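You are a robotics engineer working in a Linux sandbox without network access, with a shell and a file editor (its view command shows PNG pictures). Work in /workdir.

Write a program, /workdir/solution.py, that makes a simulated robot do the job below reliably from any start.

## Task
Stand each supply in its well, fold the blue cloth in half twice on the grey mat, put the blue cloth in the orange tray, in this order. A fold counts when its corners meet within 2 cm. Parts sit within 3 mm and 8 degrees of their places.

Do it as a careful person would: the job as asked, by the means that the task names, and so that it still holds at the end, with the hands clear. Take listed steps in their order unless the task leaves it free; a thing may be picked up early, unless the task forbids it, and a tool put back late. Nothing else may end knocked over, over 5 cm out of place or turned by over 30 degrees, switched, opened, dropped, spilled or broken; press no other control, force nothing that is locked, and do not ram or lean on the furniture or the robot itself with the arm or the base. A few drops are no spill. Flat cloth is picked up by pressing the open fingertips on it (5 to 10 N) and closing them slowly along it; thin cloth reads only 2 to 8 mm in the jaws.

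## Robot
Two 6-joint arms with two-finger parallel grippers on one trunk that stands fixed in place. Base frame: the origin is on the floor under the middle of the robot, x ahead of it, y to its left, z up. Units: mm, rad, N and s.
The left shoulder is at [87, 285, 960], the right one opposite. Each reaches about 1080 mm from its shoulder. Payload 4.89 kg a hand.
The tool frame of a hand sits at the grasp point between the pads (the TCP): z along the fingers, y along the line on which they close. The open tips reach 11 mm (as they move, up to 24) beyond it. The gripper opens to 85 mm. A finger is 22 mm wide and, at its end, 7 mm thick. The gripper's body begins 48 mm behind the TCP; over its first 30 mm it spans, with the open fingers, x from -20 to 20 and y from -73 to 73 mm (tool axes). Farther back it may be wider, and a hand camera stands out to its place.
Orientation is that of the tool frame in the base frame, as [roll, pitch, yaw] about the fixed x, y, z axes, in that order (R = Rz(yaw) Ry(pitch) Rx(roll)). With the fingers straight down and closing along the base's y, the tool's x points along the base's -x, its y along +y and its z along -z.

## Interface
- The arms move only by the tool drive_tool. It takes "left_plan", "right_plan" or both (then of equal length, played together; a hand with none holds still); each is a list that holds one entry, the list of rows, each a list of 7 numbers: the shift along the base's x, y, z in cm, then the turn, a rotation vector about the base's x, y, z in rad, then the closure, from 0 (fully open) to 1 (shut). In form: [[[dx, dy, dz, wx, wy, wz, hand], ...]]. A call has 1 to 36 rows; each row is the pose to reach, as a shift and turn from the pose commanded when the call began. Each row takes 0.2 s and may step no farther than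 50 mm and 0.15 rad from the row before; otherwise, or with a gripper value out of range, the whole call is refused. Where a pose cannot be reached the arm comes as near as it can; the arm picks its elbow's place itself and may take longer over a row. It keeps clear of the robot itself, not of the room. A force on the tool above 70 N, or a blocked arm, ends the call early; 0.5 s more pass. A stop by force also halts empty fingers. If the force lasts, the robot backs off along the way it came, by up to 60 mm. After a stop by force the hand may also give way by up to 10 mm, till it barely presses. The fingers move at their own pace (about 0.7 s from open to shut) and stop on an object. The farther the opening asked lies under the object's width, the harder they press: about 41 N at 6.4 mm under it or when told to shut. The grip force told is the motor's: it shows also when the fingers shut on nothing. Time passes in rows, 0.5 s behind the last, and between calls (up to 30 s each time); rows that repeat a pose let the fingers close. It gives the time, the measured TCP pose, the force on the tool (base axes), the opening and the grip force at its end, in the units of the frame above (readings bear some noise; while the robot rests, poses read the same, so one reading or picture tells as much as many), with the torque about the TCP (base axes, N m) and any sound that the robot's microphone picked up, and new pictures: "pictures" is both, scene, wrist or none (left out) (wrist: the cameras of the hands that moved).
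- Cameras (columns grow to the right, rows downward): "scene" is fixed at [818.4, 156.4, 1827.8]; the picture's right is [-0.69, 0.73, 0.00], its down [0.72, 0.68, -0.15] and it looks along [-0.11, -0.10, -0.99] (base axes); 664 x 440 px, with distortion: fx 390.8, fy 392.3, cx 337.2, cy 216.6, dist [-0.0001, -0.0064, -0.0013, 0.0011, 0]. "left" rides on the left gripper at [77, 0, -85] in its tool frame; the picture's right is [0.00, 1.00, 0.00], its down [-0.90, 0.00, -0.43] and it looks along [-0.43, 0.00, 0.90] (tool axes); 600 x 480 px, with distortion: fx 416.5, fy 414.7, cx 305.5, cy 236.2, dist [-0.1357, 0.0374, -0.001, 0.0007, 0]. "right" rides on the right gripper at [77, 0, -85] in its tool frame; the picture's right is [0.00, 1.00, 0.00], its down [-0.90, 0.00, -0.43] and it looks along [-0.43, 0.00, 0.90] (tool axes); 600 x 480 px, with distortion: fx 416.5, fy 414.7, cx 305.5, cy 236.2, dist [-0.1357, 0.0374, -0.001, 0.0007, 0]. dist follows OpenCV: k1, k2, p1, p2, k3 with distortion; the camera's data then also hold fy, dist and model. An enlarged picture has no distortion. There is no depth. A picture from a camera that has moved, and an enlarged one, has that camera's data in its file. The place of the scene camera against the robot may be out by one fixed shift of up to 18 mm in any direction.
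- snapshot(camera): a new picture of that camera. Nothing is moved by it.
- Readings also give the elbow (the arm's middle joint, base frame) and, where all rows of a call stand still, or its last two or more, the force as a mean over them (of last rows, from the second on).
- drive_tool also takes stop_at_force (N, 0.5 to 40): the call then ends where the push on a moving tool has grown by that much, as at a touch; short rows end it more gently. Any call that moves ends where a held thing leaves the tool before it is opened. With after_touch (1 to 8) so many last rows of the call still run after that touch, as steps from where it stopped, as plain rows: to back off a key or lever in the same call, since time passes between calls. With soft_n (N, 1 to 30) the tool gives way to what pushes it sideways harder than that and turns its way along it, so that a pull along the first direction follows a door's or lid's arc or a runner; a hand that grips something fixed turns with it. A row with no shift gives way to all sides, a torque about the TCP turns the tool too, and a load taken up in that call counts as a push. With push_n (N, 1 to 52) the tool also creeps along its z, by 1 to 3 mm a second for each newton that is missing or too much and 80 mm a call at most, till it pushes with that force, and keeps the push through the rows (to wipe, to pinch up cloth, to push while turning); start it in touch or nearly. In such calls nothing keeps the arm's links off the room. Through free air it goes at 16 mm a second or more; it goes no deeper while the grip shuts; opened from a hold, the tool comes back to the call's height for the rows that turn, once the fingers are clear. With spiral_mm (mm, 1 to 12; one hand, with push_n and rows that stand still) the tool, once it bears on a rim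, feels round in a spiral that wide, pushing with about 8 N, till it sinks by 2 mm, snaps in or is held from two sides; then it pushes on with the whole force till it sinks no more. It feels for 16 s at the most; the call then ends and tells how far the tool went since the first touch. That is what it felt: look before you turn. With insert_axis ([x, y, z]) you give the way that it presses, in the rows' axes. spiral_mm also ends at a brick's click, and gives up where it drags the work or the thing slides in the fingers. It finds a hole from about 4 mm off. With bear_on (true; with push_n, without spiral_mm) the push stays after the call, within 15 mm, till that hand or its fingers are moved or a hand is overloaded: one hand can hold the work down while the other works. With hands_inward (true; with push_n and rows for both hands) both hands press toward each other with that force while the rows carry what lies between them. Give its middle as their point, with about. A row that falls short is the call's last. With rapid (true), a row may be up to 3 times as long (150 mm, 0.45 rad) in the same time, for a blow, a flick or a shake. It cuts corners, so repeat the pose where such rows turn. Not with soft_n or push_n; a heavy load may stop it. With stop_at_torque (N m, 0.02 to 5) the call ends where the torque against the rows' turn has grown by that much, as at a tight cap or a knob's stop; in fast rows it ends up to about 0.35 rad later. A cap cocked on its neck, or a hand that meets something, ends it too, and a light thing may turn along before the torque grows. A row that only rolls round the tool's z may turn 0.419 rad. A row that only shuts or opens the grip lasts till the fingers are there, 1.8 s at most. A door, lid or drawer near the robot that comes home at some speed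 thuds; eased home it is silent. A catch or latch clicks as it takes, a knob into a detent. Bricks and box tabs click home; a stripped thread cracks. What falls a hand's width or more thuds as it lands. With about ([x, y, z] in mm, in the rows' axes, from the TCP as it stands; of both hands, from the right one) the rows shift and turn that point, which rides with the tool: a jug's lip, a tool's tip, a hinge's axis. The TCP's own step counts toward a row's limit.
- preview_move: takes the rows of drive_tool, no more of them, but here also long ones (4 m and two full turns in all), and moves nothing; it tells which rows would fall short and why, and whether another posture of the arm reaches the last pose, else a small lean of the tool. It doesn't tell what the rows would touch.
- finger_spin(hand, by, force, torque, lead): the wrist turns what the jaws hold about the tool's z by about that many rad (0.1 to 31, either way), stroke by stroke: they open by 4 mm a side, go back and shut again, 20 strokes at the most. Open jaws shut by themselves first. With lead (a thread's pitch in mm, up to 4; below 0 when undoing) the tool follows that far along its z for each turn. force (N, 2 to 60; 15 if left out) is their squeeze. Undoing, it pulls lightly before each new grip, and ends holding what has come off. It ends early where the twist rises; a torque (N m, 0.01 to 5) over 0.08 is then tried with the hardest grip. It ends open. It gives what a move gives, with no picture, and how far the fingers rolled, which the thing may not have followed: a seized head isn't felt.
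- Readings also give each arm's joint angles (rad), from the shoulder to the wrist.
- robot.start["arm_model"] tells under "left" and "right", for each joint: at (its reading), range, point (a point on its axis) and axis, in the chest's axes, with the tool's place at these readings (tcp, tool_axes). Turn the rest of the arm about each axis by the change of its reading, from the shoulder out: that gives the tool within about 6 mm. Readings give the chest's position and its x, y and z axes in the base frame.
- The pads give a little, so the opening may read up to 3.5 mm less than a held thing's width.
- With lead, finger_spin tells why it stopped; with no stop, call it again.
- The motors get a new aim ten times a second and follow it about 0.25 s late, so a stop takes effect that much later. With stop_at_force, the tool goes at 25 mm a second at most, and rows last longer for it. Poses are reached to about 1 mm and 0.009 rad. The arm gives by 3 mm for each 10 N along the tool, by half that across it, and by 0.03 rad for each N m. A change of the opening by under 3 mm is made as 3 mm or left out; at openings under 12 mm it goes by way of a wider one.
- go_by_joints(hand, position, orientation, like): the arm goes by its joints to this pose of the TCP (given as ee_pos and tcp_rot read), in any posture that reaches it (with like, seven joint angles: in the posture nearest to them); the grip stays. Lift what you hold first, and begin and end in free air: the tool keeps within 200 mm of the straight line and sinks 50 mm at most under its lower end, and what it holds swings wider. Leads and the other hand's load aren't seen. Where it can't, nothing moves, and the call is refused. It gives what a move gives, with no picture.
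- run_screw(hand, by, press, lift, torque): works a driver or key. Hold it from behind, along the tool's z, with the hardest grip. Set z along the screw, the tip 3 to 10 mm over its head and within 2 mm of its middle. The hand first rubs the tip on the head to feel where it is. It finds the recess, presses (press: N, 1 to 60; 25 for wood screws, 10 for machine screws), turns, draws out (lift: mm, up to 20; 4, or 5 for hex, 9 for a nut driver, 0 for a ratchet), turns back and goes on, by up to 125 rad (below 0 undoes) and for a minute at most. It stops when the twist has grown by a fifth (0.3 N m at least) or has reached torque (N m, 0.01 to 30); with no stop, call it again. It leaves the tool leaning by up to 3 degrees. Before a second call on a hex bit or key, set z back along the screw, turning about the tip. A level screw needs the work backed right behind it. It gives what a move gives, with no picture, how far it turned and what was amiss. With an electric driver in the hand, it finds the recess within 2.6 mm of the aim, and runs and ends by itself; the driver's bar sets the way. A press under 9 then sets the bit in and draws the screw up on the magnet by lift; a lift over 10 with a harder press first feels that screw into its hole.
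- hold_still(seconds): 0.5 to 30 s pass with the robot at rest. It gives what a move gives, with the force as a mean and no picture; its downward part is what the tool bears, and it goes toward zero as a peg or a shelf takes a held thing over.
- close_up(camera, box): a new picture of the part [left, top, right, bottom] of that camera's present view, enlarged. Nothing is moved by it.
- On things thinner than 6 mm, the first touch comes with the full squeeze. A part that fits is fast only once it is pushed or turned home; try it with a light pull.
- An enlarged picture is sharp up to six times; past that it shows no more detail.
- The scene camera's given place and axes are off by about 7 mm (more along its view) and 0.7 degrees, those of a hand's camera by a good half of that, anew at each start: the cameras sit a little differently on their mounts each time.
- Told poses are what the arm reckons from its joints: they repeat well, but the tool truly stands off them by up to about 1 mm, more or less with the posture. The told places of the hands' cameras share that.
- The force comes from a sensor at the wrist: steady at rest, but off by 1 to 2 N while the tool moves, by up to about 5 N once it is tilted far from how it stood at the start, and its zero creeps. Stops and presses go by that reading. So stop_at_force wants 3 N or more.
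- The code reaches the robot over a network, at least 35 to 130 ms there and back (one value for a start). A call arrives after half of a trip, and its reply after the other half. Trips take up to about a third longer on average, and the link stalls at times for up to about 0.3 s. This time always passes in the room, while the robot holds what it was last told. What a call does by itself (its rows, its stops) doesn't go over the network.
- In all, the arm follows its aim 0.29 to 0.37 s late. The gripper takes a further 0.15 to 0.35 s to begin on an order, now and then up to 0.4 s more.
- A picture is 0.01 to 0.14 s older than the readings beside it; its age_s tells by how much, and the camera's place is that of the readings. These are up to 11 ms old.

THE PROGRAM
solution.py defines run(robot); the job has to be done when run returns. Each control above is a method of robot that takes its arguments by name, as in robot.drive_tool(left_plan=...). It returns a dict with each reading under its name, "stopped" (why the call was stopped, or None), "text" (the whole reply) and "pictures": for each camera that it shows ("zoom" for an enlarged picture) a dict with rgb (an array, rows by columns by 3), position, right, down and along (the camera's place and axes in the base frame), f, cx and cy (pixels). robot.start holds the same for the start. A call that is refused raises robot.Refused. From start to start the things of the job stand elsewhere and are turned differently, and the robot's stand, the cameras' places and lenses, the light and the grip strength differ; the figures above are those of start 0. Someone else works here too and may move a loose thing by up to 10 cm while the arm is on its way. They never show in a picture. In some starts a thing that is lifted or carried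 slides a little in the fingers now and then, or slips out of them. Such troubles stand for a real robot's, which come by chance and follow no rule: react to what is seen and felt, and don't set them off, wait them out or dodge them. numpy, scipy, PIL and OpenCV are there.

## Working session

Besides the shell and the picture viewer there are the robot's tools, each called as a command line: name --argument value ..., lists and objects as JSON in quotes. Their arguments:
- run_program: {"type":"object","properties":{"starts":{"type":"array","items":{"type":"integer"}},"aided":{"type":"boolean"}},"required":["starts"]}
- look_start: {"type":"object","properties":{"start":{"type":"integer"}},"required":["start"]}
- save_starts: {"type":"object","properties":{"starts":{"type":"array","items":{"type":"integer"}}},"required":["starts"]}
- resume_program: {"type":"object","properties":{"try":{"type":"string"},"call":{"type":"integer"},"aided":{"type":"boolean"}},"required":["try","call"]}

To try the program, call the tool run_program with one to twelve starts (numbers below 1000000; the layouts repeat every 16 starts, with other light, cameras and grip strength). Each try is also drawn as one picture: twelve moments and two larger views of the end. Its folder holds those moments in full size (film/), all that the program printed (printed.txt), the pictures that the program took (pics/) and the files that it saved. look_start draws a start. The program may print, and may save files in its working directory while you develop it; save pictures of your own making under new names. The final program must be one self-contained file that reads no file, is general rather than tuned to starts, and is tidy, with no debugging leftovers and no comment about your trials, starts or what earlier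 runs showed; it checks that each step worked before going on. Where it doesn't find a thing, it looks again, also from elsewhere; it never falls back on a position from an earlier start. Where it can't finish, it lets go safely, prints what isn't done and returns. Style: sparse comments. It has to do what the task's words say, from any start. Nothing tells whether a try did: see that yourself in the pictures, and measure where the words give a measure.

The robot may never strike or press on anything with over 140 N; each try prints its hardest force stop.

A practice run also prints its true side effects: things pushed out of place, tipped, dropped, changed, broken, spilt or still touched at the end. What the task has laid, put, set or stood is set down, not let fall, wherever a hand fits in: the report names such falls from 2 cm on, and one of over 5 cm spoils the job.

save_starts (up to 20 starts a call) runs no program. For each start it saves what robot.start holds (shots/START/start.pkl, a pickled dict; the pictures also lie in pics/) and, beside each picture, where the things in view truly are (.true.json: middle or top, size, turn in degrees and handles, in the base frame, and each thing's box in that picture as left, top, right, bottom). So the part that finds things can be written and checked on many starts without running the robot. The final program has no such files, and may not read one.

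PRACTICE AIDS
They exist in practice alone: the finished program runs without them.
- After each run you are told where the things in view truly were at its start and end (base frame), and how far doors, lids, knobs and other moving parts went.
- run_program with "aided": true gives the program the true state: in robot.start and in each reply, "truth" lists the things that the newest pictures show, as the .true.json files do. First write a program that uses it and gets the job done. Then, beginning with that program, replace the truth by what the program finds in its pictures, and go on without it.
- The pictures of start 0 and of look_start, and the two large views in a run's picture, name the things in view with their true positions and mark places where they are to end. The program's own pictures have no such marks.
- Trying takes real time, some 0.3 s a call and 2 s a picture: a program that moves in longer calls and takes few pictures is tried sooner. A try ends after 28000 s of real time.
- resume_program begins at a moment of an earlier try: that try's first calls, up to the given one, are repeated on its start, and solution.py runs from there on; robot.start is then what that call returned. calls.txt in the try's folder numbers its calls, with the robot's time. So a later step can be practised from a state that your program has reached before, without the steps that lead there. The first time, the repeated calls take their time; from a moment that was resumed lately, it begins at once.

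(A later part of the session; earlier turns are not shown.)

```bash
cd /workdir && cat src/a_base.py
```

```text
"""Stands the supplies in their wells, folds the cloth twice on the mat and lays it in the tray.

A pose is six numbers: the point between the shut fingertips, the yaw (the hand camera sits behind
that direction) and the lean, a level vector toward which the fingers tip.
"""
from collections import namedtuple
from itertools import combinations, islice, permutations, product

import cv2
import numpy as np
from scipy import ndimage, optimize
from scipy.spatial.distance import cdist
from scipy.spatial.transform import Rotation as Rot

HANDS = ("left", "right")
OTHER = {"left": "right", "right": "left"}
FULL_OPENING = 85.0
TIP = 24.0
CAMERA_PLACE = np.array([77.0, 0.0, -85.0])
CAMERA_TILT = 0.445


class Failure(Exception):
    pass


# ---------------------------------------------------------------- geometry

def norm(v):
    return float(np.linalg.norm(v))


def unit(v):
    return np.asarray(v, float) / max(norm(v), 1e-9)


def heading(v):
    return float(np.arctan2(v[1], v[0]))


def along(angle):
    return np.array([np.cos(angle), np.sin(angle)])


def across(v):
    return np.array([-v[1], v[0]])


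def turned(v, angle):
    return v[0] * along(angle) + v[1] * across(along(angle))


def wrap(angle, period=2 * np.pi):
    return (angle + period / 2) % period - period / 2


def at(xy, z):
    xy = np.asarray(xy, float)
    return np.concatenate([xy[..., :2], np.broadcast_to(z, xy.shape[:-1])[..., None]], -1)


def make_pose(point, yaw, lean=(0.0, 0.0)):
    return np.array([*point, yaw, *lean], float)


def shifted(pose, shift):
    return pose + np.r_[shift, np.zeros(6 - len(shift))]


def raised(pose, height):
    return shifted(pose, [0.0, 0.0, height])


def tool_frame(pose):
    """TCP and tool axes of a pose."""
    lean = cv2.Rodrigues(np.array([pose[5], -pose[4], 0.0]))[0]
    c, s = along(pose[3])
    axes = lean @ np.array([[-c, -s, 0.0], [-s, c, 0.0], [0.0, 0.0, -1.0]])
    return pose[:3] - TIP * axes[:, 2], axes


def tip_retreat(opening):
    """How far the opened fingertips stand behind the shut ones."""
    return 57.15 - np.sqrt(57.15 ** 2 - (opening / 2 - 5.9) ** 2)


class View:
    """One picture with its camera; error is the shift and turn of the camera on its mount."""

    def __init__(self, picture, camera, error=np.zeros(6)):
        self.picture, self.camera = picture, camera
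        self.rgb = np.ascontiguousarray(picture["rgb"])
        axes = np.array([picture[k] for k in ("right", "down", "along")], float)
        self.pos = np.array(picture["position"], float) + error[:3] @ axes
        self.axes = cv2.Rodrigues(np.array(error[3:], float))[0] @ axes
        self.f = np.array([picture["f"], picture.get("fy", picture["f"])], float)
        self.c = np.array([picture["cx"], picture["cy"]], float)
        self.dist = np.array(picture.get("dist", np.zeros(5)), float)
        self.size = np.array(self.rgb.shape[1::-1])

    def project(self, points):
        q = (np.asarray(points, float) - self.pos) @ self.axes.T
        depth = np.maximum(q[..., 2], 1.0)
        x, y = q[..., 0] / depth, q[..., 1] / depth
        k1, k2, p1, p2, k3 = self.dist
        r = np.minimum(x * x + y * y, 1.5)
        gain = 1 + r * (k1 + r * (k2 + r * k3))
        u = x * gain + 2 * p1 * x * y + p2 * (r + 2 * x * x)
        v = y * gain + 2 * p2 * x * y + p1 * (r + 2 * y * y)
        return np.stack([u, v], -1) * self.f + self.c

    def rays(self, pixels):
        pixels = np.asarray(pixels, float)
        flat = ((pixels - self.c) / self.f).reshape(-1, 1, 2)
        if self.dist.any():
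            flat = cv2.undistortPoints(flat, np.eye(3), self.dist)
        rays = np.c_[flat[:, 0], np.ones(len(flat))] @ self.axes
        return rays.reshape(pixels.shape[:-1] + (3,))

    def on_level(self, pixels, z):
        rays = self.rays(pixels)
        return (self.pos + rays * ((z - self.pos[2]) / rays[..., 2:]))[..., :2]

    def shows(self, points, margin=3):
        pixels = self.project(points)
        return ((pixels >= margin) & (pixels < self.size - margin)).all(-1)

    def sample(self, points, image=None):
        """The picture at a two-dimensional array of points; zero outside it."""
        pixels = np.clip(self.project(points), -9, 9999).astype(np.float32)
        image = (self.rgb if image is None else image).astype(np.float32)
        return cv2.remap(image, pixels[..., 0], pixels[..., 1], cv2.INTER_LINEAR)


class Grid:
    """A square map of a level plane."""

    def __init__(self, centre, half, step, angle=0.0):
        self.step = step
        self.axes = np.array([along(angle), across(along(angle))])
        self.origin = np.asarray(centre, float)[:2] - half * self.axes.sum(0)
        count = int(2 * half / step) + 1
        self.points = self.place(np.stack(np.meshgrid(np.arange(count), np.arange(count)), -1))

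    def place(self, cells):
        return self.origin + np.asarray(cells, float) * self.step @ self.axes

    def cell(self, xy):
        return (np.asarray(xy, float)[..., :2] - self.origin) @ self.axes.T / self.step


# ---------------------------------------------------------------- the robot

class Arm:
    """What one arm can reach, and the room that it takes."""

    def __init__(self, start, hand):
        model = start["arm_model"][hand]
        point, axis, tcp = (np.array(model[k], float) for k in ("point", "axis", "tcp"))
        side = axis[1]
        self.base = np.array(start["chest position"]) + point[0] @ np.array(start["chest axes"])
        self.offset = (tcp - point[0]) @ side
        self.upper, self.fore = (norm(np.cross(point[j] - point[i], side)) for i, j in ((1, 3), (3, 4)))
        self.wrist = abs((point[6] - point[5]) @ axis[5])
        self.tool = abs((tcp - point[5]) @ axis[6])

    def wrist_frame(self, pos, axes):
        z = axes[:, 2]
        centre = pos - self.tool * z - self.base
        turn = heading(centre) - np.arcsin(np.clip(self.offset / norm(centre[:2]), -1, 1))
        side = np.array([-np.sin(turn), np.cos(turn), 0.0])
        ahead = unit([-z[2] * side[1], z[2] * side[0], z[0] * side[1] - z[1] * side[0]])
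        return centre - self.wrist * ahead - self.offset * side, side, ahead, turn

    def unwound(self, pose):
        """The same pose with its yaw inside the last joint's range."""
        turn = self.wrist_frame(*tool_frame(pose))[3]
        return make_pose(pose[:3], turn + wrap(pose[3] - turn), pose[4:])

    def spare(self, pose):
        """Margin to the arm's limits, about in mm."""
        pos, axes = tool_frame(pose)
        wrist, side, ahead, turn = self.wrist_frame(pos, axes)
        roll = np.arctan2(-axes[:, 1] @ ahead, -axes[:, 0] @ ahead)
        roll = pose[3] - turn + wrap(roll - pose[3] + turn)
        return min(self.upper + self.fore - norm(wrist), norm(wrist) - 200,
                   200 * (2.95 - abs(roll)), 500 * (0.92 - abs(axes[:, 2] @ side)))

    def balls(self, pose):
        """Rows of centre and radius; the last nine are the fingers."""
        pos, axes = tool_frame(pose)
        wrist, side, ahead, _ = self.wrist_frame(pos, axes)
        far = min(norm(wrist), self.upper + self.fore - 1)
        out = (self.upper ** 2 - self.fore ** 2 + far ** 2) / (2 * far)
        w = unit(wrist)
        over = np.array([-w[2] * side[1], w[2] * side[0], w[0] * side[1] - w[1] * side[0]])
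        elbow = w * out + over * np.sqrt(max(self.upper ** 2 - out ** 2, 0))
        inward = self.offset * side
        arm = np.array([(inward, elbow + inward), (elbow - 0.3 * inward, elbow + 1.1 * inward), (elbow, wrist),
                        (wrist - 0.15 * inward, wrist + inward),
                        (wrist + inward - 20 * ahead, wrist + inward + self.wrist * ahead)]) + self.base
        hand = np.array([((0, 0, -self.tool - 20), (0, 0, -85)), ((-45, 0, -130), (85, 0, -100)),
                         ((0, -45, -65), (0, 45, -65)), ((0, 0, -50), (0, 0, 5))]) @ axes.T + pos
        ends = np.vstack([arm, hand])
        part = np.linspace(0, 1, 9)[:, None]
        centres = ends[:, :1] * (1 - part) + ends[:, 1:] * part
        return np.c_[centres.reshape(-1, 3), np.repeat([62, 64, 46, 48, 48, 48, 30, 26, 20], 9)]


def gap(one, other):
    return float((cdist(one[:, :3], other[:, :3]) - one[:, 3:] - other[:, 3]).min(initial=np.inf))


class Body:
    """Motion in absolute poses, readings and pictures."""

    def __init__(self, robot):
        self.robot = robot
        self.state = robot.start
        self.arm = {h: Arm(robot.start, h) for h in HANDS}
        self.aim = {h: self.pose(h) for h in HANDS}
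        self.opening = {h: min(self.width(h), FULL_OPENING) for h in HANDS}
        self.error = {camera: np.zeros(6) for camera in HANDS + ("scene",)}

    def pose(self, hand):
        axes = Rot.from_euler("xyz", self.state[hand + "_tcp_rot"]).as_matrix()
        z = axes[:, 2]
        lean = unit(z[:2]) * np.arctan2(norm(z[:2]), -z[2])
        yaw = heading(Rot.from_rotvec([-lean[1], lean[0], 0.0]).apply(-axes[:, 0]))
        return self.arm[hand].unwound(make_pose(np.array(self.state[hand + "_ee_pos"]) + TIP * z, yaw, lean))

    def width(self, hand):
        return self.state[hand + "_gripper_width"]

    def force(self, hand):
        return np.array(self.state[hand + "_ft_force"], float)

    def play(self, poses, openings, **options):
        """Runs one row for each pose and opening; tells why it stopped early, if it did."""
        count = len(next(iter(poses.values())))
        for first in range(0, count, 36):
            last = min(first + 36, count)
            call = dict(options)
            for hand in poses:
                pos, axes = tool_frame(self.aim[hand])
                rows = []
                for pose, opening in zip(poses[hand][first:last], openings[hand][first:last]):
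                    to, to_axes = tool_frame(pose)
                    row = (*(to - pos) / 10, *Rot.from_matrix(to_axes @ axes.T).as_rotvec(),
                           np.clip(1 - opening / FULL_OPENING, 0, 1))
                    rows.append([float(v) for v in row])
                call[hand + "_plan"] = [rows]
            self.state = self.robot.drive_tool(**call)
            stopped = self.state["stopped"] or ("out of reach" if "out of reach" in self.state["text"] else None)
            for hand in poses:
                self.opening[hand] = openings[hand][last - 1]
                yielded = stopped or "push_n" in options or "soft_n" in options
                self.aim[hand] = self.pose(hand) if yielded else poses[hand][last - 1]
            if stopped:
                return stopped
        return None

    def follow(self, *frames, speed=220.0, opening=None, dwell=0, **options):
        """Moves through frames, each a pose for the same one or two hands."""
        poses = {h: [self.aim[h]] for h in frames[0]}
        for frame in frames:
            steps = {h: frame[h] - poses[h][-1] for h in poses}
            seconds = max(max(norm(s[:3]) / speed, (abs(s[3]) + norm(s[4:])) / 0.68) for s in steps.values())
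            count = max(1, int(np.ceil(5 * seconds)))
            for hand, step in steps.items():
                poses[hand] += [frame[hand] - step * k / count for k in reversed(range(count))]
        poses = {h: rows[1:] + rows[-1:] * dwell for h, rows in poses.items()}
        openings = {h: [self.opening[h] if opening is None else opening] * len(poses[h]) for h in poses}
        return self.play(poses, openings, **options)

    def move(self, hand, *poses, **options):
        return self.follow(*({hand: pose} for pose in poses), **options)

    def grip(self, hands, *openings, **options):
        return self.play({h: [self.aim[h]] * len(openings) for h in hands}, {h: openings for h in hands}, **options)

    def look(self, camera):
        return View(self.robot.snapshot(camera=camera)["pictures"][camera], camera, self.error[camera])

    def enlarge(self, view, points):
        """A close-up of the part of a camera's present view that holds the points."""
        pixels = view.project(points)
        low, high = pixels.min(0), pixels.max(0)
        half = view.size * np.clip(((high - low) / view.size).max(), 1 / 6, 1) / 2
        centre = np.clip((low + high) / 2, half, view.size - half)
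        box = [int(round(v)) for v in (*(centre - half), *(centre + half))]
        picture = self.robot.close_up(camera=view.camera, box=box)["pictures"]["zoom"]
        return View(picture, view.camera, self.error[view.camera])
```

```bash
cd /workdir && cat src/b_plan.py src/c_room.py
```

```text
# ---------------------------------------------------------------- planning

# Where a hand is wanted, with the lean along its yaw that it would like. With level, both fingertips
# stay equally high; with touch, it is their lower edge that comes to the point.
Wish = namedtuple("Wish", "point yaw tilt level touch", defaults=(0.0, False, False))
PAD_HALF_WIDTH = 10.0


class Planner:
    """Finds leans and ways that are in reach and keep clear of the table, the things and the other arm."""

    def __init__(self, body, table):
        self.body = body
        self.table = table
        self.things = np.zeros((0, 4))
        self.random = np.random.default_rng(0)

    def clear(self, hand, pose, spare=12.0):
        """The arm's balls if it can take the pose, else None."""
        arm = self.body.arm[hand]
        if arm.spare(pose) < spare:
            return None
        balls = arm.balls(pose)
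        if (balls[:-9, 2] - balls[:-9, 3]).min() < self.table + 25:
            return None
        return balls if gap(balls, self.things) > 0 else None

    def choices(self, hand, wish, before):
        """Yields cost, pose and balls of the leans that the arm can take, cheapest first."""
        way = along(wish.yaw)
        more = np.array(list(product(np.arange(-7, 8) * 0.09, [0.0] if wish.level else np.arange(-5, 6) * 0.14)))
        leans = (more + [wish.tilt, 0]) @ [way, across(way)]
        costs = more ** 2 @ [3.0, 1.0] + (0 if before is None else 0.3 * ((leans - before[4:]) ** 2).sum(1))
        for i in np.argsort(costs):
            pose, size = make_pose(wish.point, wish.yaw, leans[i]), norm(leans[i])
            if wish.touch:
                pose = shifted(pose, PAD_HALF_WIDTH * at(leans[i] / max(size, 0.15), size))
            balls = self.clear(hand, pose) if size < 0.75 else None
            if balls is not None:
                yield costs[i], pose, balls

    def frame(self, wishes, before=None):
        """The cheapest poses for the wishes, with their cost."""
        sources = [self.choices(h, wishes[h], before and before[h]) if h in wishes
                   else iter([(0.0, None, self.body.arm[h].balls(self.body.aim[h]))]) for h in HANDS]
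        lists = [[], []]
        for count in (1, 14):
            for found, source in zip(lists, sources):
                found += islice(source, count)
                if not found:
                    return np.inf, None
            for pair in sorted(product(*lists), key=lambda pair: pair[0][0] + pair[1][0]):
                if gap(pair[0][2], pair[1][2]) > 14:
                    poses = {h: choice[1] for h, choice in zip(HANDS, pair) if h in wishes}
                    if before is None or self.passable(before, poses):
                        return pair[0][0] + pair[1][0], poses
        return np.inf, None

    def frames(self, steps, before=None, limit=np.inf):
        total, frames = 0.0, []
        for wishes in steps:
            cost, before = self.frame(wishes, before)
            total += cost
            if total >= limit:
                return np.inf, None
            frames.append(before)
        return total, frames

    def passable(self, start, end):
        start, end = {**self.body.aim, **start}, {**self.body.aim, **end}
        count = int(max(norm((end[h] - start[h]) * [1, 1, 1, 120, 250, 250]) for h in HANDS) / 35) + 2
        least = min(6.0, gap(*(self.body.arm[h].balls(start[h]) for h in HANDS)))
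        for part in np.arange(1, count) / count:
            balls = [self.clear(h, start[h] + (end[h] - start[h]) * part, 4.0) for h in HANDS]
            if any(b is None for b in balls) or gap(*balls) < least:
                return False
        return True

    def routes(self, start, goal):
        high = [{h: raised(f[h], max(0.0, self.table + 190 - f[h][2])) for h in goal} for f in (start, goal)]
        drawn = {h: self.drawn_back(h) for h in goal}
        yield from ([], high[1:], high[:1], high)
        for h, k in product(goal, repeat=2):
            yield [high[0], {**high[0], h: high[1][h]}, high[1]]
            yield [high[0], {**high[0], h: drawn[h]}, drawn, {**drawn, k: high[1][k]}, high[1]]
        for _ in range(150):
            yield [{h: f[h] + (drawn[h] - f[h]) * self.random.random(6) * self.random.random() for h in goal} for f in high]

    def travel(self, goal, opening=None):
        """Takes empty hands to the goal: straight if that is clear, else higher up or by a detour."""
        body = self.body
        for _ in range(3):
            start = {h: body.aim[h] for h in goal}
            for route in self.routes(start, goal):
                if all(self.passable(a, b) for a, b in zip([start] + route, route + [goal])):
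                    if not body.follow(*route, goal, opening=opening, dwell=1):
                        return True
                    break
            note("TRAVEL TROUBLE", body.state["text"][:200], start, goal)
            for hand in goal:
                body.move(hand, shifted(body.aim[hand], at(50 * unit((self.drawn_back(hand) - body.aim[hand])[:2]), 25)))
        return False

    def drawn_back(self, hand):
        return make_pose(self.body.arm[hand].base + [430.0, 0.0, 80.0], 0.0)

    def park(self, hands=HANDS):
        return self.travel({h: self.drawn_back(h) for h in hands})

    def camera_pose(self, hand, target, bearing, slant, distance, above=0.0, roll=0.0):
        """A pose from which the hand camera sees the target, that angle above the picture's middle."""
        sight = at(along(bearing) * np.sin(slant), -np.cos(slant))
        pose = make_pose(np.zeros(3), bearing, along(bearing) * (slant + above - CAMERA_TILT))
        axes = tool_frame(pose)[1]
        pose[:3] = target - distance * sight - axes @ CAMERA_PLACE + TIP * axes[:, 2]
        return self.body.arm[hand].unwound(pose)


# ---------------------------------------------------------------- the bench

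USUAL_TABLE_HEIGHT = 740.0
MAT_HALF = np.array([175.0, 180.0])
MAT_THICKNESS = 2.0


def balanced(rgb, white):
    """Shares of red, green and blue, with the given colour as neutral."""
    rgb = (np.asarray(rgb, np.float32) + 2) / (white + 2)
    return rgb / rgb.sum(-1, keepdims=True)


def blobs(mask, least=1):
    """The mask's connected parts, largest first."""
    count, labels, stats, _ = cv2.connectedComponentsWithStats(mask.astype(np.uint8))
    order = sorted(range(1, count), key=lambda i: -stats[i, cv2.CC_STAT_AREA])
    return [labels == i for i in order if stats[i, cv2.CC_STAT_AREA] >= least]


def find_mat(view, z):
    """Middle and direction of the dark square on the light table."""
    centre = view.on_level(view.c, z)
    best = (0.0, None, None)
    for angle in heading(centre) + np.radians(np.arange(-45, 45, 2.0)):
        grid = Grid(centre, 750, 5.0, angle)
        grey = np.log(view.sample(at(grid.points, z)).min(-1) + 10)
        sides = []
        for axis, sign in product((0, 1), (1, -1)):
            rise = np.roll(grey, -2 * sign, 1 - axis) - np.roll(grey, 2 * sign, 1 - axis)
            rise = ndimage.uniform_filter1d(np.clip(rise, -0.3, 0.6), 64, axis)
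            sides.append(np.roll(rise, -sign * int(MAT_HALF[axis] / grid.step), 1 - axis))
        score = cv2.blur(np.mean(sides, 0), (3, 3))
        row, column = np.unravel_index(score.argmax(), score.shape)
        if score[row, column] > best[0]:
            best = (score[row, column], grid.points[row, column], angle)
    score, middle, angle = best
    if score < 0.36:
        return None
    return middle, heading(middle) + wrap(angle - heading(middle), np.pi / 2)


def mat_edges(view, middle, angle, z, search):
    """Pixels on each side of the mat, as {side: pixels}."""
    found = {}
    out = np.arange(-search - 6, search + 6.1, 0.5)
    spots = np.linspace(-160, 160, 41)
    for side in range(4):
        normal = along(angle + side * np.pi / 2)
        foot = middle + normal * MAT_HALF[side % 2] + np.outer(spots, across(normal))
        points = at(foot[:, None] + out[:, None] * normal, z)
        rgb = sum(view.sample(points + at(across(normal) * k, 0)) for k in (-2, -1, 0, 1, 2)) / 5
        grey = ndimage.gaussian_filter1d(rgb.mean(-1), 2.5, axis=1)
        rise = np.gradient(grey, axis=1)
        peak = 12 + rise[:, 12:-12].argmax(1)
        rows = np.arange(len(spots))
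        inner, outer = rgb[rows, peak - 11], rgb[rows, peak + 11]
        ratio = outer.mean(1) / (inner.mean(1) + 1)
        good = (ratio > 1.45) & (ratio < 3.2) & (abs(balanced(inner, outer) - 1 / 3).max(1) < 0.06)
        good &= view.shows(points[rows, peak - 11]) & view.shows(points[rows, peak + 11])
        a, b, c = (rise[rows, peak + k] for k in (-1, 0, 1))
        offset = out[peak] + np.clip(0.25 * (a - c) / np.minimum(a - 2 * b + c, -1e-6), -0.5, 0.5)
        agree = np.zeros(len(spots), bool)
        for i, j in combinations(np.flatnonzero(good)[::2], 2):
            line = offset[i] + (offset[j] - offset[i]) * (spots - spots[i]) / (spots[j] - spots[i])
            near = good & (abs(offset - line) < 0.9)
            agree = near if near.sum() > agree.sum() else agree
        if agree.sum() >= 9:
            found[side] = view.project(at(foot + offset[:, None] * normal, z))[agree]
    return found


def adjust(views, mat, height_doubt):
    """Fits the mat (x, y, z, angle, half sides) and each camera's mounting error to the mat's edges."""
    cameras = sorted({view.camera for view in views})
    doubt = [60.0, 60.0, height_doubt, 0.1, 0.3, 0.3]
    for camera in cameras:
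        doubt += [14.0] * 3 + [0.012] * 3 if camera == "scene" else [3.5] * 3 + [0.006] * 3
    doubt = np.array(doubt)
    first = np.r_[mat, np.zeros(6 * len(cameras))]

    def unpack(x):
        values = first + x * doubt
        errors = dict(zip(cameras, values[6:].reshape(-1, 6)))
        return values[:6], errors, [View(v.picture, v.camera, errors[v.camera]) for v in views]

    def misses(x):
        fit, _, moved = unpack(x)
        return np.concatenate([
            (view.on_level(pixels, fit[2]) - fit[:2]) @ along(fit[3] + side * np.pi / 2) - fit[4 + side % 2]
            for view, sides in zip(moved, edges) for side, pixels in sides.items()])

    x = np.zeros(len(first))
    for search in (34, 10, 4):
        fit, _, moved = unpack(x)
        edges = [mat_edges(view, fit[:2], fit[3], fit[2], search) for view in moved]
        if not any(edges):
            raise Failure("the mat's edges are not visible")
        x = optimize.least_squares(lambda x: np.r_[misses(x) / 0.8, x], x, loss="soft_l1", f_scale=2.0).x
    return unpack(x)[:2] + (float(np.median(abs(misses(x)))),)


class Bench:
    """Where the mat and the table are, and from where they are watched."""

    def __init__(self, body):
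        self.body = body
        self.plan = Planner(body, USUAL_TABLE_HEIGHT)
        self.z = USUAL_TABLE_HEIGHT + MAT_THICKNESS
        self.scene = body.look("scene")
        found = find_mat(self.scene, self.z)
        if found is None:
            self.plan.park()
            self.scene = body.look("scene")
            found = find_mat(self.scene, self.z)
        if found is None:
            raise Failure("the mat was not found")
        self.middle, self.angle = found
        self.posts = self.lookouts()

    @property
    def table(self):
        return self.z - MAT_THICKNESS

    def square(self, centre, half, z):
        return at([centre + turned(np.multiply(s, half), self.angle) for s in product((-1, 1), repeat=2)], z)

    def shade(self, balls, points):
        """The share of the points that the balls hide from the scene camera."""
        sights = points - self.scene.pos
        sights /= np.linalg.norm(sights, axis=1, keepdims=True)
        centres = balls[:, :3] - self.scene.pos
        apart = (centres ** 2).sum(1) - (sights @ centres.T) ** 2
        return float((apart < (balls[:, 3] + 15) ** 2).any(1).mean())

    def lookouts(self):
        """A pose for each hand that looks at the mat without hiding it."""
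        area = at(Grid(self.middle, 210, 35.0, self.angle).points.reshape(-1, 2), self.z)
        lists = []
        for hand in HANDS:
            arm = self.body.arm[hand]
            straight = heading(self.middle - arm.base[:2]) + 0.3 * np.sign(arm.offset)
            found = []
            for swing, slant in product(np.arange(-5, 6) * 0.2, (0.5, 0.62, 0.75)):
                pose = self.plan.camera_pose(hand, at(self.middle, self.z), straight + swing, slant, 490, 0.1)
                balls = self.plan.clear(hand, pose, 25)
                if balls is not None:
                    found.append((30 * self.shade(balls, area) + swing ** 2 + 2 * slant, pose, balls))
            lists.append(found)
        for pair in sorted(product(*lists), key=lambda pair: pair[0][0] + pair[1][0]):
            if gap(pair[0][2], pair[1][2]) > 110:
                return {h: choice[1] for h, choice in zip(HANDS, pair)}
        raise Failure("the hands cannot look at the mat")

    def stand_back(self):
        if not self.plan.travel(self.posts, FULL_OPENING):
            raise Failure("the arms cannot get clear")

    def calibrate(self):
        """Views the mat from several sides and corrects the cameras by it."""
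        body, plan = self.body, self.plan
        self.stand_back()
        self.watch = [self.scene] + [body.look(h) for h in HANDS]
        views = [body.enlarge(self.scene, self.square(self.middle, 195, self.z))] + self.watch[1:]
        if QUICK: return self.refit(views, 0.5)
        self.refit(views, 40.0)
        for hand in HANDS:
            for swings in ((1.9, 1.6, 1.3, 1.0, 0.7, 0.4), (-1.9, -1.6, -1.3, -1.0, -0.7, -0.4)):
                for swing, slant in product(swings, (0.35, 0.2, 0.5)):
                    target = at(self.middle - 40 * along(self.angle), self.z)
                    pose = plan.camera_pose(hand, target, self.posts[hand][3] + swing, slant, 400, 0.05)
                    balls = plan.clear(hand, pose)
                    other = body.arm[OTHER[hand]].balls(body.aim[OTHER[hand]])
                    if balls is not None and gap(balls, other) > 40 and plan.travel({hand: pose}):
                        body.grip([hand], FULL_OPENING)
                        views.append(body.look(hand))
                        break
            self.stand_back()
        self.views = views
        self.refit(views, 40.0)

    def refit(self, views, height_doubt):
        mat, errors, miss = adjust(views, np.r_[self.middle, self.z, self.angle, MAT_HALF], height_doubt)
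        note("mat", mat, miss, errors)
        if miss > 1.0:
            raise Failure("the cameras do not agree on the mat")
        self.middle, self.z, self.angle = mat[:2], mat[2], mat[3]
        self.plan.table = self.table
        self.body.error.update(errors)
        self.scene = View(self.scene.picture, "scene", errors["scene"])
        self.white = {view.camera: self.mat_colour(view) for view in views}

    def mat_colour(self, view):
        points = at(Grid(self.middle, 150, 6.0, self.angle).points, self.z)
        return np.median(view.sample(points)[view.shows(points)], 0)
```

```bash
cd /workdir && cat src/d_see.py
```

```text
# ---------------------------------------------------------------- seeing the cloth

SIDE = 250.0
TRAY_SIDE = 200.0
TRAY_HEIGHT = 20.0
Corner = namedtuple("Corner", "point inward quality")
Shape = namedtuple("Shape", "centre angle sides fill outline")


def blueness(view, white):
    shares = balanced(cv2.GaussianBlur(view.rgb.astype(np.float32), (0, 0), 0.8) + 4, white)
    return shares[..., 2] - shares[..., 0]


def cloth_outline(view, white, near, z):
    """The cloth's silhouette in pixels, or None."""
    mask = cv2.resize(blueness(view, white), None, fx=3, fy=3, interpolation=cv2.INTER_CUBIC) > 0.11
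    mask = cv2.morphologyEx(mask.astype(np.uint8), cv2.MORPH_CLOSE, np.ones((5, 5), np.uint8))
    for contour in sorted(cv2.findContours(mask, cv2.RETR_EXTERNAL, cv2.CHAIN_APPROX_NONE)[0],
                          key=cv2.contourArea, reverse=True)[:4]:
        pixels = (contour[:, 0] - 1) / 3
        outline = view.on_level(pixels, z)
        if area(outline) > 2500 and norm(outline.mean(0) - near) < 300:
            return pixels
    return None


def area(outline):
    return abs(cv2.contourArea(outline.astype(np.float32)))


def evenly(outline):
    """The outline anticlockwise, with a point each millimetre."""
    outline = ndimage.gaussian_filter1d(outline, 2.0, axis=0, mode="wrap")
    if cv2.contourArea(outline.astype(np.float32), True) < 0:
        outline = outline[::-1]
    closed = np.vstack([outline, outline[:1]])
    way = np.r_[0, np.cumsum(np.linalg.norm(np.diff(closed, axis=0), axis=1))]
    return np.stack([np.interp(np.arange(0, way[-1]), way, column) for column in closed.T], -1)


def cross(a, b):
    return a[..., 0] * b[..., 1] - a[..., 1] * b[..., 0]


def tips(outline):
    """Pointed places of an even outline: apex, the two edges' directions and bluntness."""
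    ahead, behind = np.roll(outline, -7, 0) - outline, outline - np.roll(outline, 7, 0)
    bend = np.arctan2(cross(behind, ahead), (ahead * behind).sum(1))
    found = []
    for i in np.flatnonzero((bend > 0.55) & (bend == ndimage.maximum_filter1d(bend, 13, mode="wrap"))):
        lines = []
        for sign in (1, -1):
            points = outline[(i + sign * np.arange(3, 19)) % len(outline)]
            _, spread, axes = np.linalg.svd(points - points.mean(0))
            lines.append((points.mean(0), axes[0] * np.sign(axes[0] @ (points[-1] - points[0])), spread[1] / 4))
        (p, u, crooked_u), (q, v, crooked_v) = lines
        if cross(u, v) > 0.25:
            apex = p + u * cross(q - p, v) / cross(u, v)
            blunt = np.linalg.norm(outline - apex, axis=1).min() * norm(u - v)
            found.append((apex, u, v, blunt + 3 * (crooked_u + crooked_v)))
    return found


def beyond(points, centre, halves):
    """How far the points lie outside a parallelogram (negative inside); halves lead to the middles of its sides."""
    normals = np.linalg.inv(halves)
    return ((abs((points - centre) @ normals) - 1) / np.linalg.norm(normals, axis=0)).max(-1)


def fit_sheet(shape, side=None):
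    """Middle and halves of the parallelogram that most of the outline runs along, with equal sides if given."""
    def halves(x):
        return np.array([half if side is None else unit(half) * side / 2 for half in x[2:].reshape(2, 2)])

    axes = np.array([along(shape.angle), across(along(shape.angle))])
    shifts = [np.zeros(2)] if side is None else [(side - shape.sides) / 2 * s for s in product((-1, 1), repeat=2)]
    fits = [optimize.least_squares(lambda x: beyond(shape.outline[::3], x[:2], halves(x)),
                                   np.r_[shape.centre + shift @ axes, (axes * shape.sides[:, None] / 2).ravel()],
                                   loss="cauchy", f_scale=2.5) for shift in shifts]
    x = min(fits, key=lambda fit: fit.cost).x
    return x[:2], halves(x)


def meeting(rays):
    """The point nearest to the rays, each an origin and a direction."""
    flats = [np.eye(3) - np.outer(unit(way), unit(way)) for _, way in rays]
    return np.linalg.solve(sum(flats), sum(flat @ origin for flat, (origin, _) in zip(flats, rays)))


class Sight:
    """The cloth as several cameras see it at one time."""

    def __init__(self, views, whites, near, z):
        self.z = z
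        seen = [(view, cloth_outline(view, whites[view.camera], near, z)) for view in views]
        self.views = [view for view, pixels in seen if pixels is not None]
        self.outlines = [evenly(view.on_level(pixels, z)) for view, pixels in seen if pixels is not None]

    def shape(self):
        """The rectangle around what all cameras take for cloth."""
        grid = Grid(self.outlines[0].mean(0), 260, 1.0)
        votes = []
        for view, outline in zip(self.views, self.outlines):
            inside = cv2.fillPoly(np.zeros(grid.points.shape[:2], np.uint8), [np.int32(grid.cell(outline).round())], 1)
            votes.append(np.where(view.shows(at(grid.points, self.z)), 4 * inside.astype(int) - 3, 0))
        mask = (sum(votes) > 0).astype(np.uint8)
        contour = max(cv2.findContours(mask, cv2.RETR_EXTERNAL, cv2.CHAIN_APPROX_NONE)[0], key=len)
        outline = evenly(grid.place(contour[:, 0]))
        centre, sides, degrees = cv2.minAreaRect(outline.astype(np.float32))
        angle = np.radians(degrees + 90 * (sides[1] > sides[0]))
        return Shape(np.array(centre), angle, np.sort(sides)[::-1], area(outline) / np.prod(sides), outline)

    def corners(self):
        """Corners of the silhouette on which at least two cameras agree, best first."""
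        marks = [(view, *tip) for view, outline in zip(self.views, self.outlines) for tip in tips(outline)
                 if view.shows(at(tip[0], self.z), 12)]
        found = []
        for group in (*combinations(marks, 3), *combinations(marks, 2)):
            if len({mark[0] for mark in group}) < len(group):
                continue
            rays = [(view.pos, at(apex, self.z) - view.pos) for view, apex, *_ in group]
            point = meeting(rays)
            height = point[2] - self.z
            if not -9 < height < 45 or max(norm(np.cross(point - o, unit(way))) for o, way in rays) > 2 * len(group) - 1:
                continue
            inward = unit(sum(unit(u + v) * unit(way)[2] ** 8 for (_, _, u, v, _), (_, way) in zip(group, rays)))
            quality = sum(np.exp(-((np.arccos(u @ v) - 1.62) / 0.5) ** 2) / (1 + (blunt / 5) ** 2)
                          for _, _, u, v, blunt in group)
            found.append(Corner(point, inward, quality / (1 + (max(height, 0) / 40) ** 2)))
        kept = []
        for corner in sorted(found, key=lambda corner: -corner.quality):
            if all(norm(corner.point - other.point) > 15 for other in kept):
                kept.append(corner)
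        return kept


def orange(view, bench, grid):
    shares = balanced(view.sample(at(grid.points, bench.table + TRAY_HEIGHT)), bench.white[view.camera])
    return (shares[..., 0] > 0.47) & (shares[..., 1] > shares[..., 2] + 0.04)


def find_tray(view, bench):
    """Middle and direction of the tray, or None."""
    grid = Grid(bench.middle, 600, 2.0, bench.angle)
    for blob in blobs(orange(view, bench, grid), 2000):
        centre, sides, degrees = cv2.minAreaRect(grid.points[blob].astype(np.float32))
        note("tray", centre, sides, degrees)
        if abs(np.subtract(sides, TRAY_SIDE)).max() < 14:
            return np.array(centre), np.radians(degrees)
    return None
```

```bash
cd /workdir && cat src/e_cloth.py
```

```text
# ---------------------------------------------------------------- handling the cloth

# A pinch: its middle, the heading it closes along, and the heading that is to lie along the line of the hands.
Hold = namedtuple("Hold", "point axis way")

# The cloth ends as a rectangle of width and length that begins margin before the line of the hands.
# It is drawn over the mat by drag; with a span, the hands are first parted about that far, till it is taut.
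Job = namedtuple("Job", "layers width length margin drag span opening push")
SPREAD = Job(1, SIDE, SIDE, 22.0, 20.0, 190.0, 42.0, 7.0)
TRIANGLE = Job(1, 320.0, 177.0, 0.0, 30.0, 285.0, 42.0, 7.0)
DRAW_OUT = Job(1, 130.0, 310.0, 15.0, 0.0, None, 48.0, 7.0)
FIRST_FOLD = Job(2, SIDE, SIDE / 2, 17.0, 50.0, None, 48.0, 7.0)
SECOND_FOLD = Job(4, SIDE / 2, SIDE / 2, 17.0, 90.0, None, 48.0, 7.0)
CARRY = Job(4, 177.0, 177.0, 28.0, -20.0, None, 82.0, 4.0)
CORNER_INSET = 25.0


def centre_line(centre, length, width, inset, lead=0.0):
    """Holds on the line that halves a sheet; length and width lead from its middle to the middles of its sides."""
    width = width * np.sign(cross(width, length))
    return [Hold(centre - lead * unit(length) + sign * (width - inset * unit(width)),
                 heading(length), heading(length) - np.pi / 2) for sign in (-1, 1)]


def corner_hold(point, inward, inset, turn):
    """A hold across a corner; turn is the angle from the line of the hands to the corner's inward direction."""
    return Hold(point[:2] + inset * unit(inward), heading(inward) + np.pi / 2, heading(inward) - turn)


class Carrier:
    """Pinches the cloth, lifts it till it hangs and lays it down again."""

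    def __init__(self, bench):
        self.bench, self.body, self.plan = bench, bench.body, bench.plan
        self.z = bench.z + 2
        self.retakes = {}

    def grasps(self, holds):
        """Ways for the hands to take the holds, as cost and poses in the holds' order."""
        found = []
        for hands, flips in product(permutations(HANDS, len(holds)), product((1, -1), repeat=len(holds))):
            poses = [self.body.arm[h].unwound(make_pose(at(hold.point, self.z), hold.axis + flip * np.pi / 2))
                     for h, hold, flip in zip(hands, holds, flips)]
            cost, frame = self.plan.frame({h: Wish(p[:3], p[3], level=True, touch=True) for h, p in zip(hands, poses)})
            if frame:
                found.append((cost, {h: frame[h] for h in hands}))
        return found

    def places(self, job):
        """Cost, middle and direction of the spots on the mat where the cloth can lie."""
        found = []
        for turn, x, y in product(np.arange(8) * np.pi / 4, (-100, -70, -40, -10, 30), (-30, 0, 30)):
            half = np.max([abs(turned([job.length / 2, sign * job.width / 2], turn)) for sign in (1, -1)], 0)
            centre, angle = self.bench.middle + turned([x, y], self.bench.angle), self.bench.angle + turn
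            hem = [[*centre + turned([job.length / 2 + job.drag, side], angle), self.z + 40, 25]
                   for side in np.linspace(-0.5, 0.5, 7) * job.width]
            if (abs(np.array([x, y])) + half < MAT_HALF - 8).all() and gap(np.array(hem), self.plan.things) > 0:
                found.append(((abs(x + 10) + abs(y)) / 500 + 0.02 * abs(wrap(turn)), centre, angle))
        return sorted(found, key=lambda place: place[0])

    def sweep(self, holds, grasp, job, centre, angle):
        """Wishes that lift the holds, bring them over the spot and lay the cloth down behind them."""
        points = np.array([pose[:2] for pose in grasp.values()])
        middle, chord = points.mean(0), points[-1] - points[0]
        first = heading(chord) if len(holds) == 2 else holds[0].way
        turn = wrap(angle - np.pi / 2 - first)
        hang = job.length - 0.6 * job.margin
        line = centre - along(angle) * (job.length / 2 - job.margin)
        top = line + along(angle) * (hang + job.drag)

        def step(centre, part, apart, height, level=False):
            return {h: Wish(at(centre + sign * apart / 2 * along(first + part * turn), pose[2] + height),
                            pose[3] + part * (turn - wrap(hold.way - first)), pose[4:] @ along(pose[3]), level)
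                    for (h, pose), hold, sign in zip(grasp.items(), holds, (-1, 1))}

        close = np.clip(norm(chord) - 30, 95, job.span - 60) if job.span else norm(chord)
        span = job.span or close
        return [step(middle, 0, (close + norm(chord)) / 2, 50), step(middle, 0, close, hang),
                step((middle + top) / 2, 0.5, close, hang + 25), step(top, 1, close, hang + 25),
                step(top, 1, span, hang + 25), step(top, 1, span, hang - 12 - 0.1 * job.drag),
                step((top + line) / 2, 1, span, hang * 0.42), step(line, 1, span, 4 + 2 * job.layers, True)]

    def retake_cost(self, job, centre, angle):
        """How hard the next fold's holds are to reach there."""
        key = (job, *centre, angle)
        if key not in self.retakes and job in (SPREAD, FIRST_FOLD):
            length, width = along(angle) * job.length / 2, across(along(angle)) * job.width / 2
            lines = [centre_line(centre, width, length, 15)] + [centre_line(centre, length, width, 15)] * (job is SPREAD)
            self.retakes[key] = min([cost for line in lines for cost, _ in self.grasps(line)], default=3.0)
        return self.retakes.get(key, 0.0)

    def course(self, options, job, places=None):
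        """The cheapest frames from one of the sets of holds to one of the places, with the place's direction."""
        least, best = np.inf, None
        grasps = sorted(((*grasp, holds) for holds in options for grasp in self.grasps(holds)), key=lambda g: g[0])
        for cost, centre, angle in (places or self.places(job)) if grasps else ():
            if cost + grasps[0][0] >= least:
                break
            cost += self.retake_cost(job, centre, angle)
            for more, grasp, holds in grasps:
                steps = self.sweep(holds, grasp, job, centre, angle)
                limit = 2 * (least - cost - more)
                if limit > 0 and self.plan.frames(steps[-1:], None, limit)[1]:
                    total, frames = self.plan.frames(steps, grasp, limit)
                    if frames:
                        least, best = cost + more + total / 2 - 0.05, ([grasp] + frames, angle)
        note("plan", job[:3], least, *([(h, p.round(2)) for h, p in f.items()] for f in (best[0] if best else [])[::8]))
        return best

    def pinch(self, frame, opening, push):
        """Presses the open fingertips down and closes them along the surface."""
        body, hands = self.body, list(frame)
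        if not body.follow({h: raised(frame[h], 6 - tip_retreat(opening)) for h in hands}, speed=110):
            openings = [opening] * 5 + list(np.linspace(opening, 0, int(opening / 14) + 1)[1:])
            rises = [max(0.0, tip_retreat(opening) - tip_retreat(max(o, 44))) for o in openings]
            body.play({h: [raised(body.aim[h], rise) for rise in rises] for h in hands},
                      {h: openings for h in hands}, push_n=push)
            rep(body, "pinch", hands)
            body.follow({h: raised(body.aim[h], 14) for h in hands}, speed=40)
            if self.held(hands):
                return True
        self.release(hands)
        return False

    def held(self, hands):
        return all(self.body.width(h) > 0.6 for h in hands)

    def release(self, hands):
        self.body.grip(hands, 25, 56)
        self.body.follow({h: raised(self.body.aim[h], 70) for h in hands}, speed=120)

    def stretch(self, frame):
        """Parts the hands, through the frame and on, till the cloth is taut; gives each hand's shift from the frame."""
        body, hands = self.body, list(frame)
        way = unit(frame[hands[1]][:3] - frame[hands[0]][:3])
        wide = {h: shifted(frame[h], sign * 25 * way) for h, sign in zip(hands, (-1, 1))}
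        body.follow(frame, *[wide] * self.plan.passable(frame, wide), speed=12, stop_at_force=3.5)
        rep(body, "taut", hands)
        extra = np.mean([sign * (body.aim[h] - frame[h])[:3] @ way for h, sign in zip(hands, (-1, 1))])
        note("extra", extra)
        return {h: sign * (extra - 3) * way for h, sign in zip(hands, (-1, 1))}

    def lay(self, frames, job):
        """Runs a course; tells whether the cloth was held all the way."""
        body, hands = self.body, list(frames[0])
        if not self.plan.travel({h: raised(frames[0][h], 80) for h in hands}, job.opening):
            return False
        if not self.pinch(frames[0], job.opening, job.push):
            return False
        if body.follow(*frames[1:5], speed=110, dwell=3):
            rep(body, "STOPPED", hands)
            self.plan.travel(frames[4])
        rep(body, "up", hands)
        if job.span and self.held(hands):
            shift = self.stretch(frames[5])
            frames = [{h: shifted(frame[h], shift[h]) for h in hands} for frame in frames]
        if body.follow(*frames[5:], speed=90, dwell=1):
            rep(body, "STOPPED", hands)
            body.follow(frames[-1], speed=90)
        rep(body, "down", hands); peek(self.bench, hands)
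        held = self.held(hands)
        self.release(hands)
        return held

    def slide(self, start, goal):
        """Presses on the cloth at one point and draws it to the other."""
        body = self.body
        yaw = self.bench.angle + wrap(heading(start - goal) - self.bench.angle, np.pi)
        plans = [self.plan.frames([{h: Wish(at(p, self.z), yaw, level=True)} for p in (start, goal)]) for h in HANDS]
        frames = min(plans, key=lambda plan: plan[0])[1]
        if frames:
            (hand, pose), = frames[0].items()
            if self.plan.travel({hand: raised(pose, 90)}, 60):
                body.move(hand, raised(pose, 8), speed=100)
                body.grip([hand], *[60] * 4, push_n=4)
                body.move(hand, raised(frames[1][hand], body.aim[hand][2] - self.z), speed=60, push_n=4)
                rep(body, "slid", [hand])
                body.move(hand, raised(body.aim[hand], 90), speed=120)


class Cloth:
    """Spreads the cloth, folds it twice and puts it in the tray."""

    def __init__(self, bench):
        self.bench, self.body, self.plan = bench, bench.body, bench.plan
        self.carrier = Carrier(bench)
        self.z = self.carrier.z
        self.open_side = np.zeros(2)

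    def look(self, near=None):
        bench = self.bench
        bench.stand_back()
        near = bench.middle if near is None else near
        views = [self.body.enlarge(view, bench.square(near, 200, self.z)) for view in bench.watch]
        sight = Sight(views, bench.white, near, self.z)
        if not sight.views:
            raise Failure("the cloth was not found")
        seen(self, views, sight, near)
        return sight

    def moves(self, sight, shape):
        """Ways to open the cloth further, as promise, holds and job."""
        corners = [corner for corner in sight.corners()[:5] if corner.quality > 0.3]
        note("corners", *[(c.point.round(), round(heading(c.inward), 2), round(c.quality, 2)) for c in corners])
        far = shape.outline[np.linalg.norm(shape.outline - shape.centre, axis=1).argmax()]
        found = [(0.05, [corner_hold(far, shape.centre - far, 30, np.pi / 2)], DRAW_OUT)]
        found += [(0.1 * c.quality, [corner_hold(c.point, c.inward, 28, np.pi / 2)], DRAW_OUT) for c in corners]
        for a, b in permutations(corners, 2):
            start, end = (np.linalg.norm(shape.outline - c.point[:2], axis=1).argmin() for c in (a, b))
            way, chord = (end - start) % len(shape.outline), (b.point - a.point)[:2]
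            if 100 < norm(chord) < SIDE + 14 and way < 380:
                job, turns, promise = SPREAD, (np.pi / 4, 3 * np.pi / 4), 1 / (1 + ((way - 240) / 80) ** 2)
            elif norm(chord) > SIDE + 25:
                job, turns, promise = TRIANGLE, (0.0, np.pi), 0.15 * (area(shape.outline) < 0.45 * SIDE ** 2)
            else:
                continue
            holds = [corner_hold(c.point, c.inward, CORNER_INSET, turn) for c, turn in zip((a, b), turns)]
            found.append((promise * a.quality * b.quality, holds, job))
        return found

    def open_further(self, sight, shape, tries):
        moves = [(promise * np.exp(min(0.1 * tries, 0.7) * self.plan.random.normal()), holds, job)
                 for promise, holds, job in self.moves(sight, shape)]
        moves.sort(key=lambda move: -move[0])
        middle, handy = shape.outline.mean(0), self.bench.middle - 60 * along(self.bench.angle)
        for promise, holds, job in moves:
            stranded = promise < 0.5 * moves[0][0] and norm(middle - handy) > 40
            if len(holds) == 1 or stranded:
                self.plan.park()
            if stranded:
                return self.carrier.slide(middle, handy)
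            course = self.carrier.course([holds], job)
            if course:
                note("MOVE", promise, job[:3], [h.point.round() for h in holds])
                return self.carrier.lay(course[0], job)
        raise Failure("the cloth lies out of reach")

    def is_flat(self, shape, slack):
        centre, halves = fit_sheet(shape, SIDE)
        misses = cdist(centre + np.vstack([halves, -halves]), shape.outline).min(1)
        note("flat?", misses, area(shape.outline) / SIDE ** 2, halves[0] @ halves[1] / 125 ** 2)
        return area(shape.outline) > (0.93 - 0.01 * slack) * SIDE ** 2 and misses.max() < 5 + slack

    def spread(self):
        for tries in range(25):
            sight = self.look()
            shape = sight.shape()
            if self.is_flat(shape, min(tries / 2, 5)):
                return shape
            self.open_further(sight, shape, tries)
        raise Failure("the cloth could not be spread")

    def fold(self, lines, job):
        course = self.carrier.course(lines, job)
        if course is None:
            return False
        frames, angle = course
        first, last = (next(iter(frame.values()))[3] for frame in (frames[0], frames[-1]))
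        self.open_side = along(angle) + turned(self.open_side, last - first) * (job is SECOND_FOLD)
        return self.carrier.lay(frames, job)

    def fold_once(self, shape):
        centre, halves = fit_sheet(shape, SIDE)
        return self.fold([centre_line(centre, sign * length, width, 16, LEAD1)
                          for length, width in permutations(halves) for sign in (1, -1)], FIRST_FOLD)

    def fold_again(self, shape):
        centre, (length, width) = fit_sheet(shape)
        return self.fold([centre_line(centre, sign * length, width, 10, LEAD2) for sign in (1, -1)], SECOND_FOLD)

    def carry(self, shape, places):
        """Takes the folded cloth by its closed corner, where all layers hang together."""
        centre, halves = fit_sheet(shape)
        diagonal = np.sign(halves @ self.open_side) @ halves
        self.plan.park()
        course = self.carrier.course([[corner_hold(centre - diagonal, diagonal, CARRY.margin, np.pi / 2)]], CARRY, places)
        if course is None:
            return False
        self.open_side = along(course[1])
        return self.carrier.lay(course[0], CARRY)

    def stow(self, shape):
        self.plan.park()
        tray, angle = find_tray(self.body.look("scene"), self.bench)
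        self.carry(shape, [(0.0, tray, angle + np.pi / 4 + k * np.pi / 2) for k in range(4)])
        return tray
```

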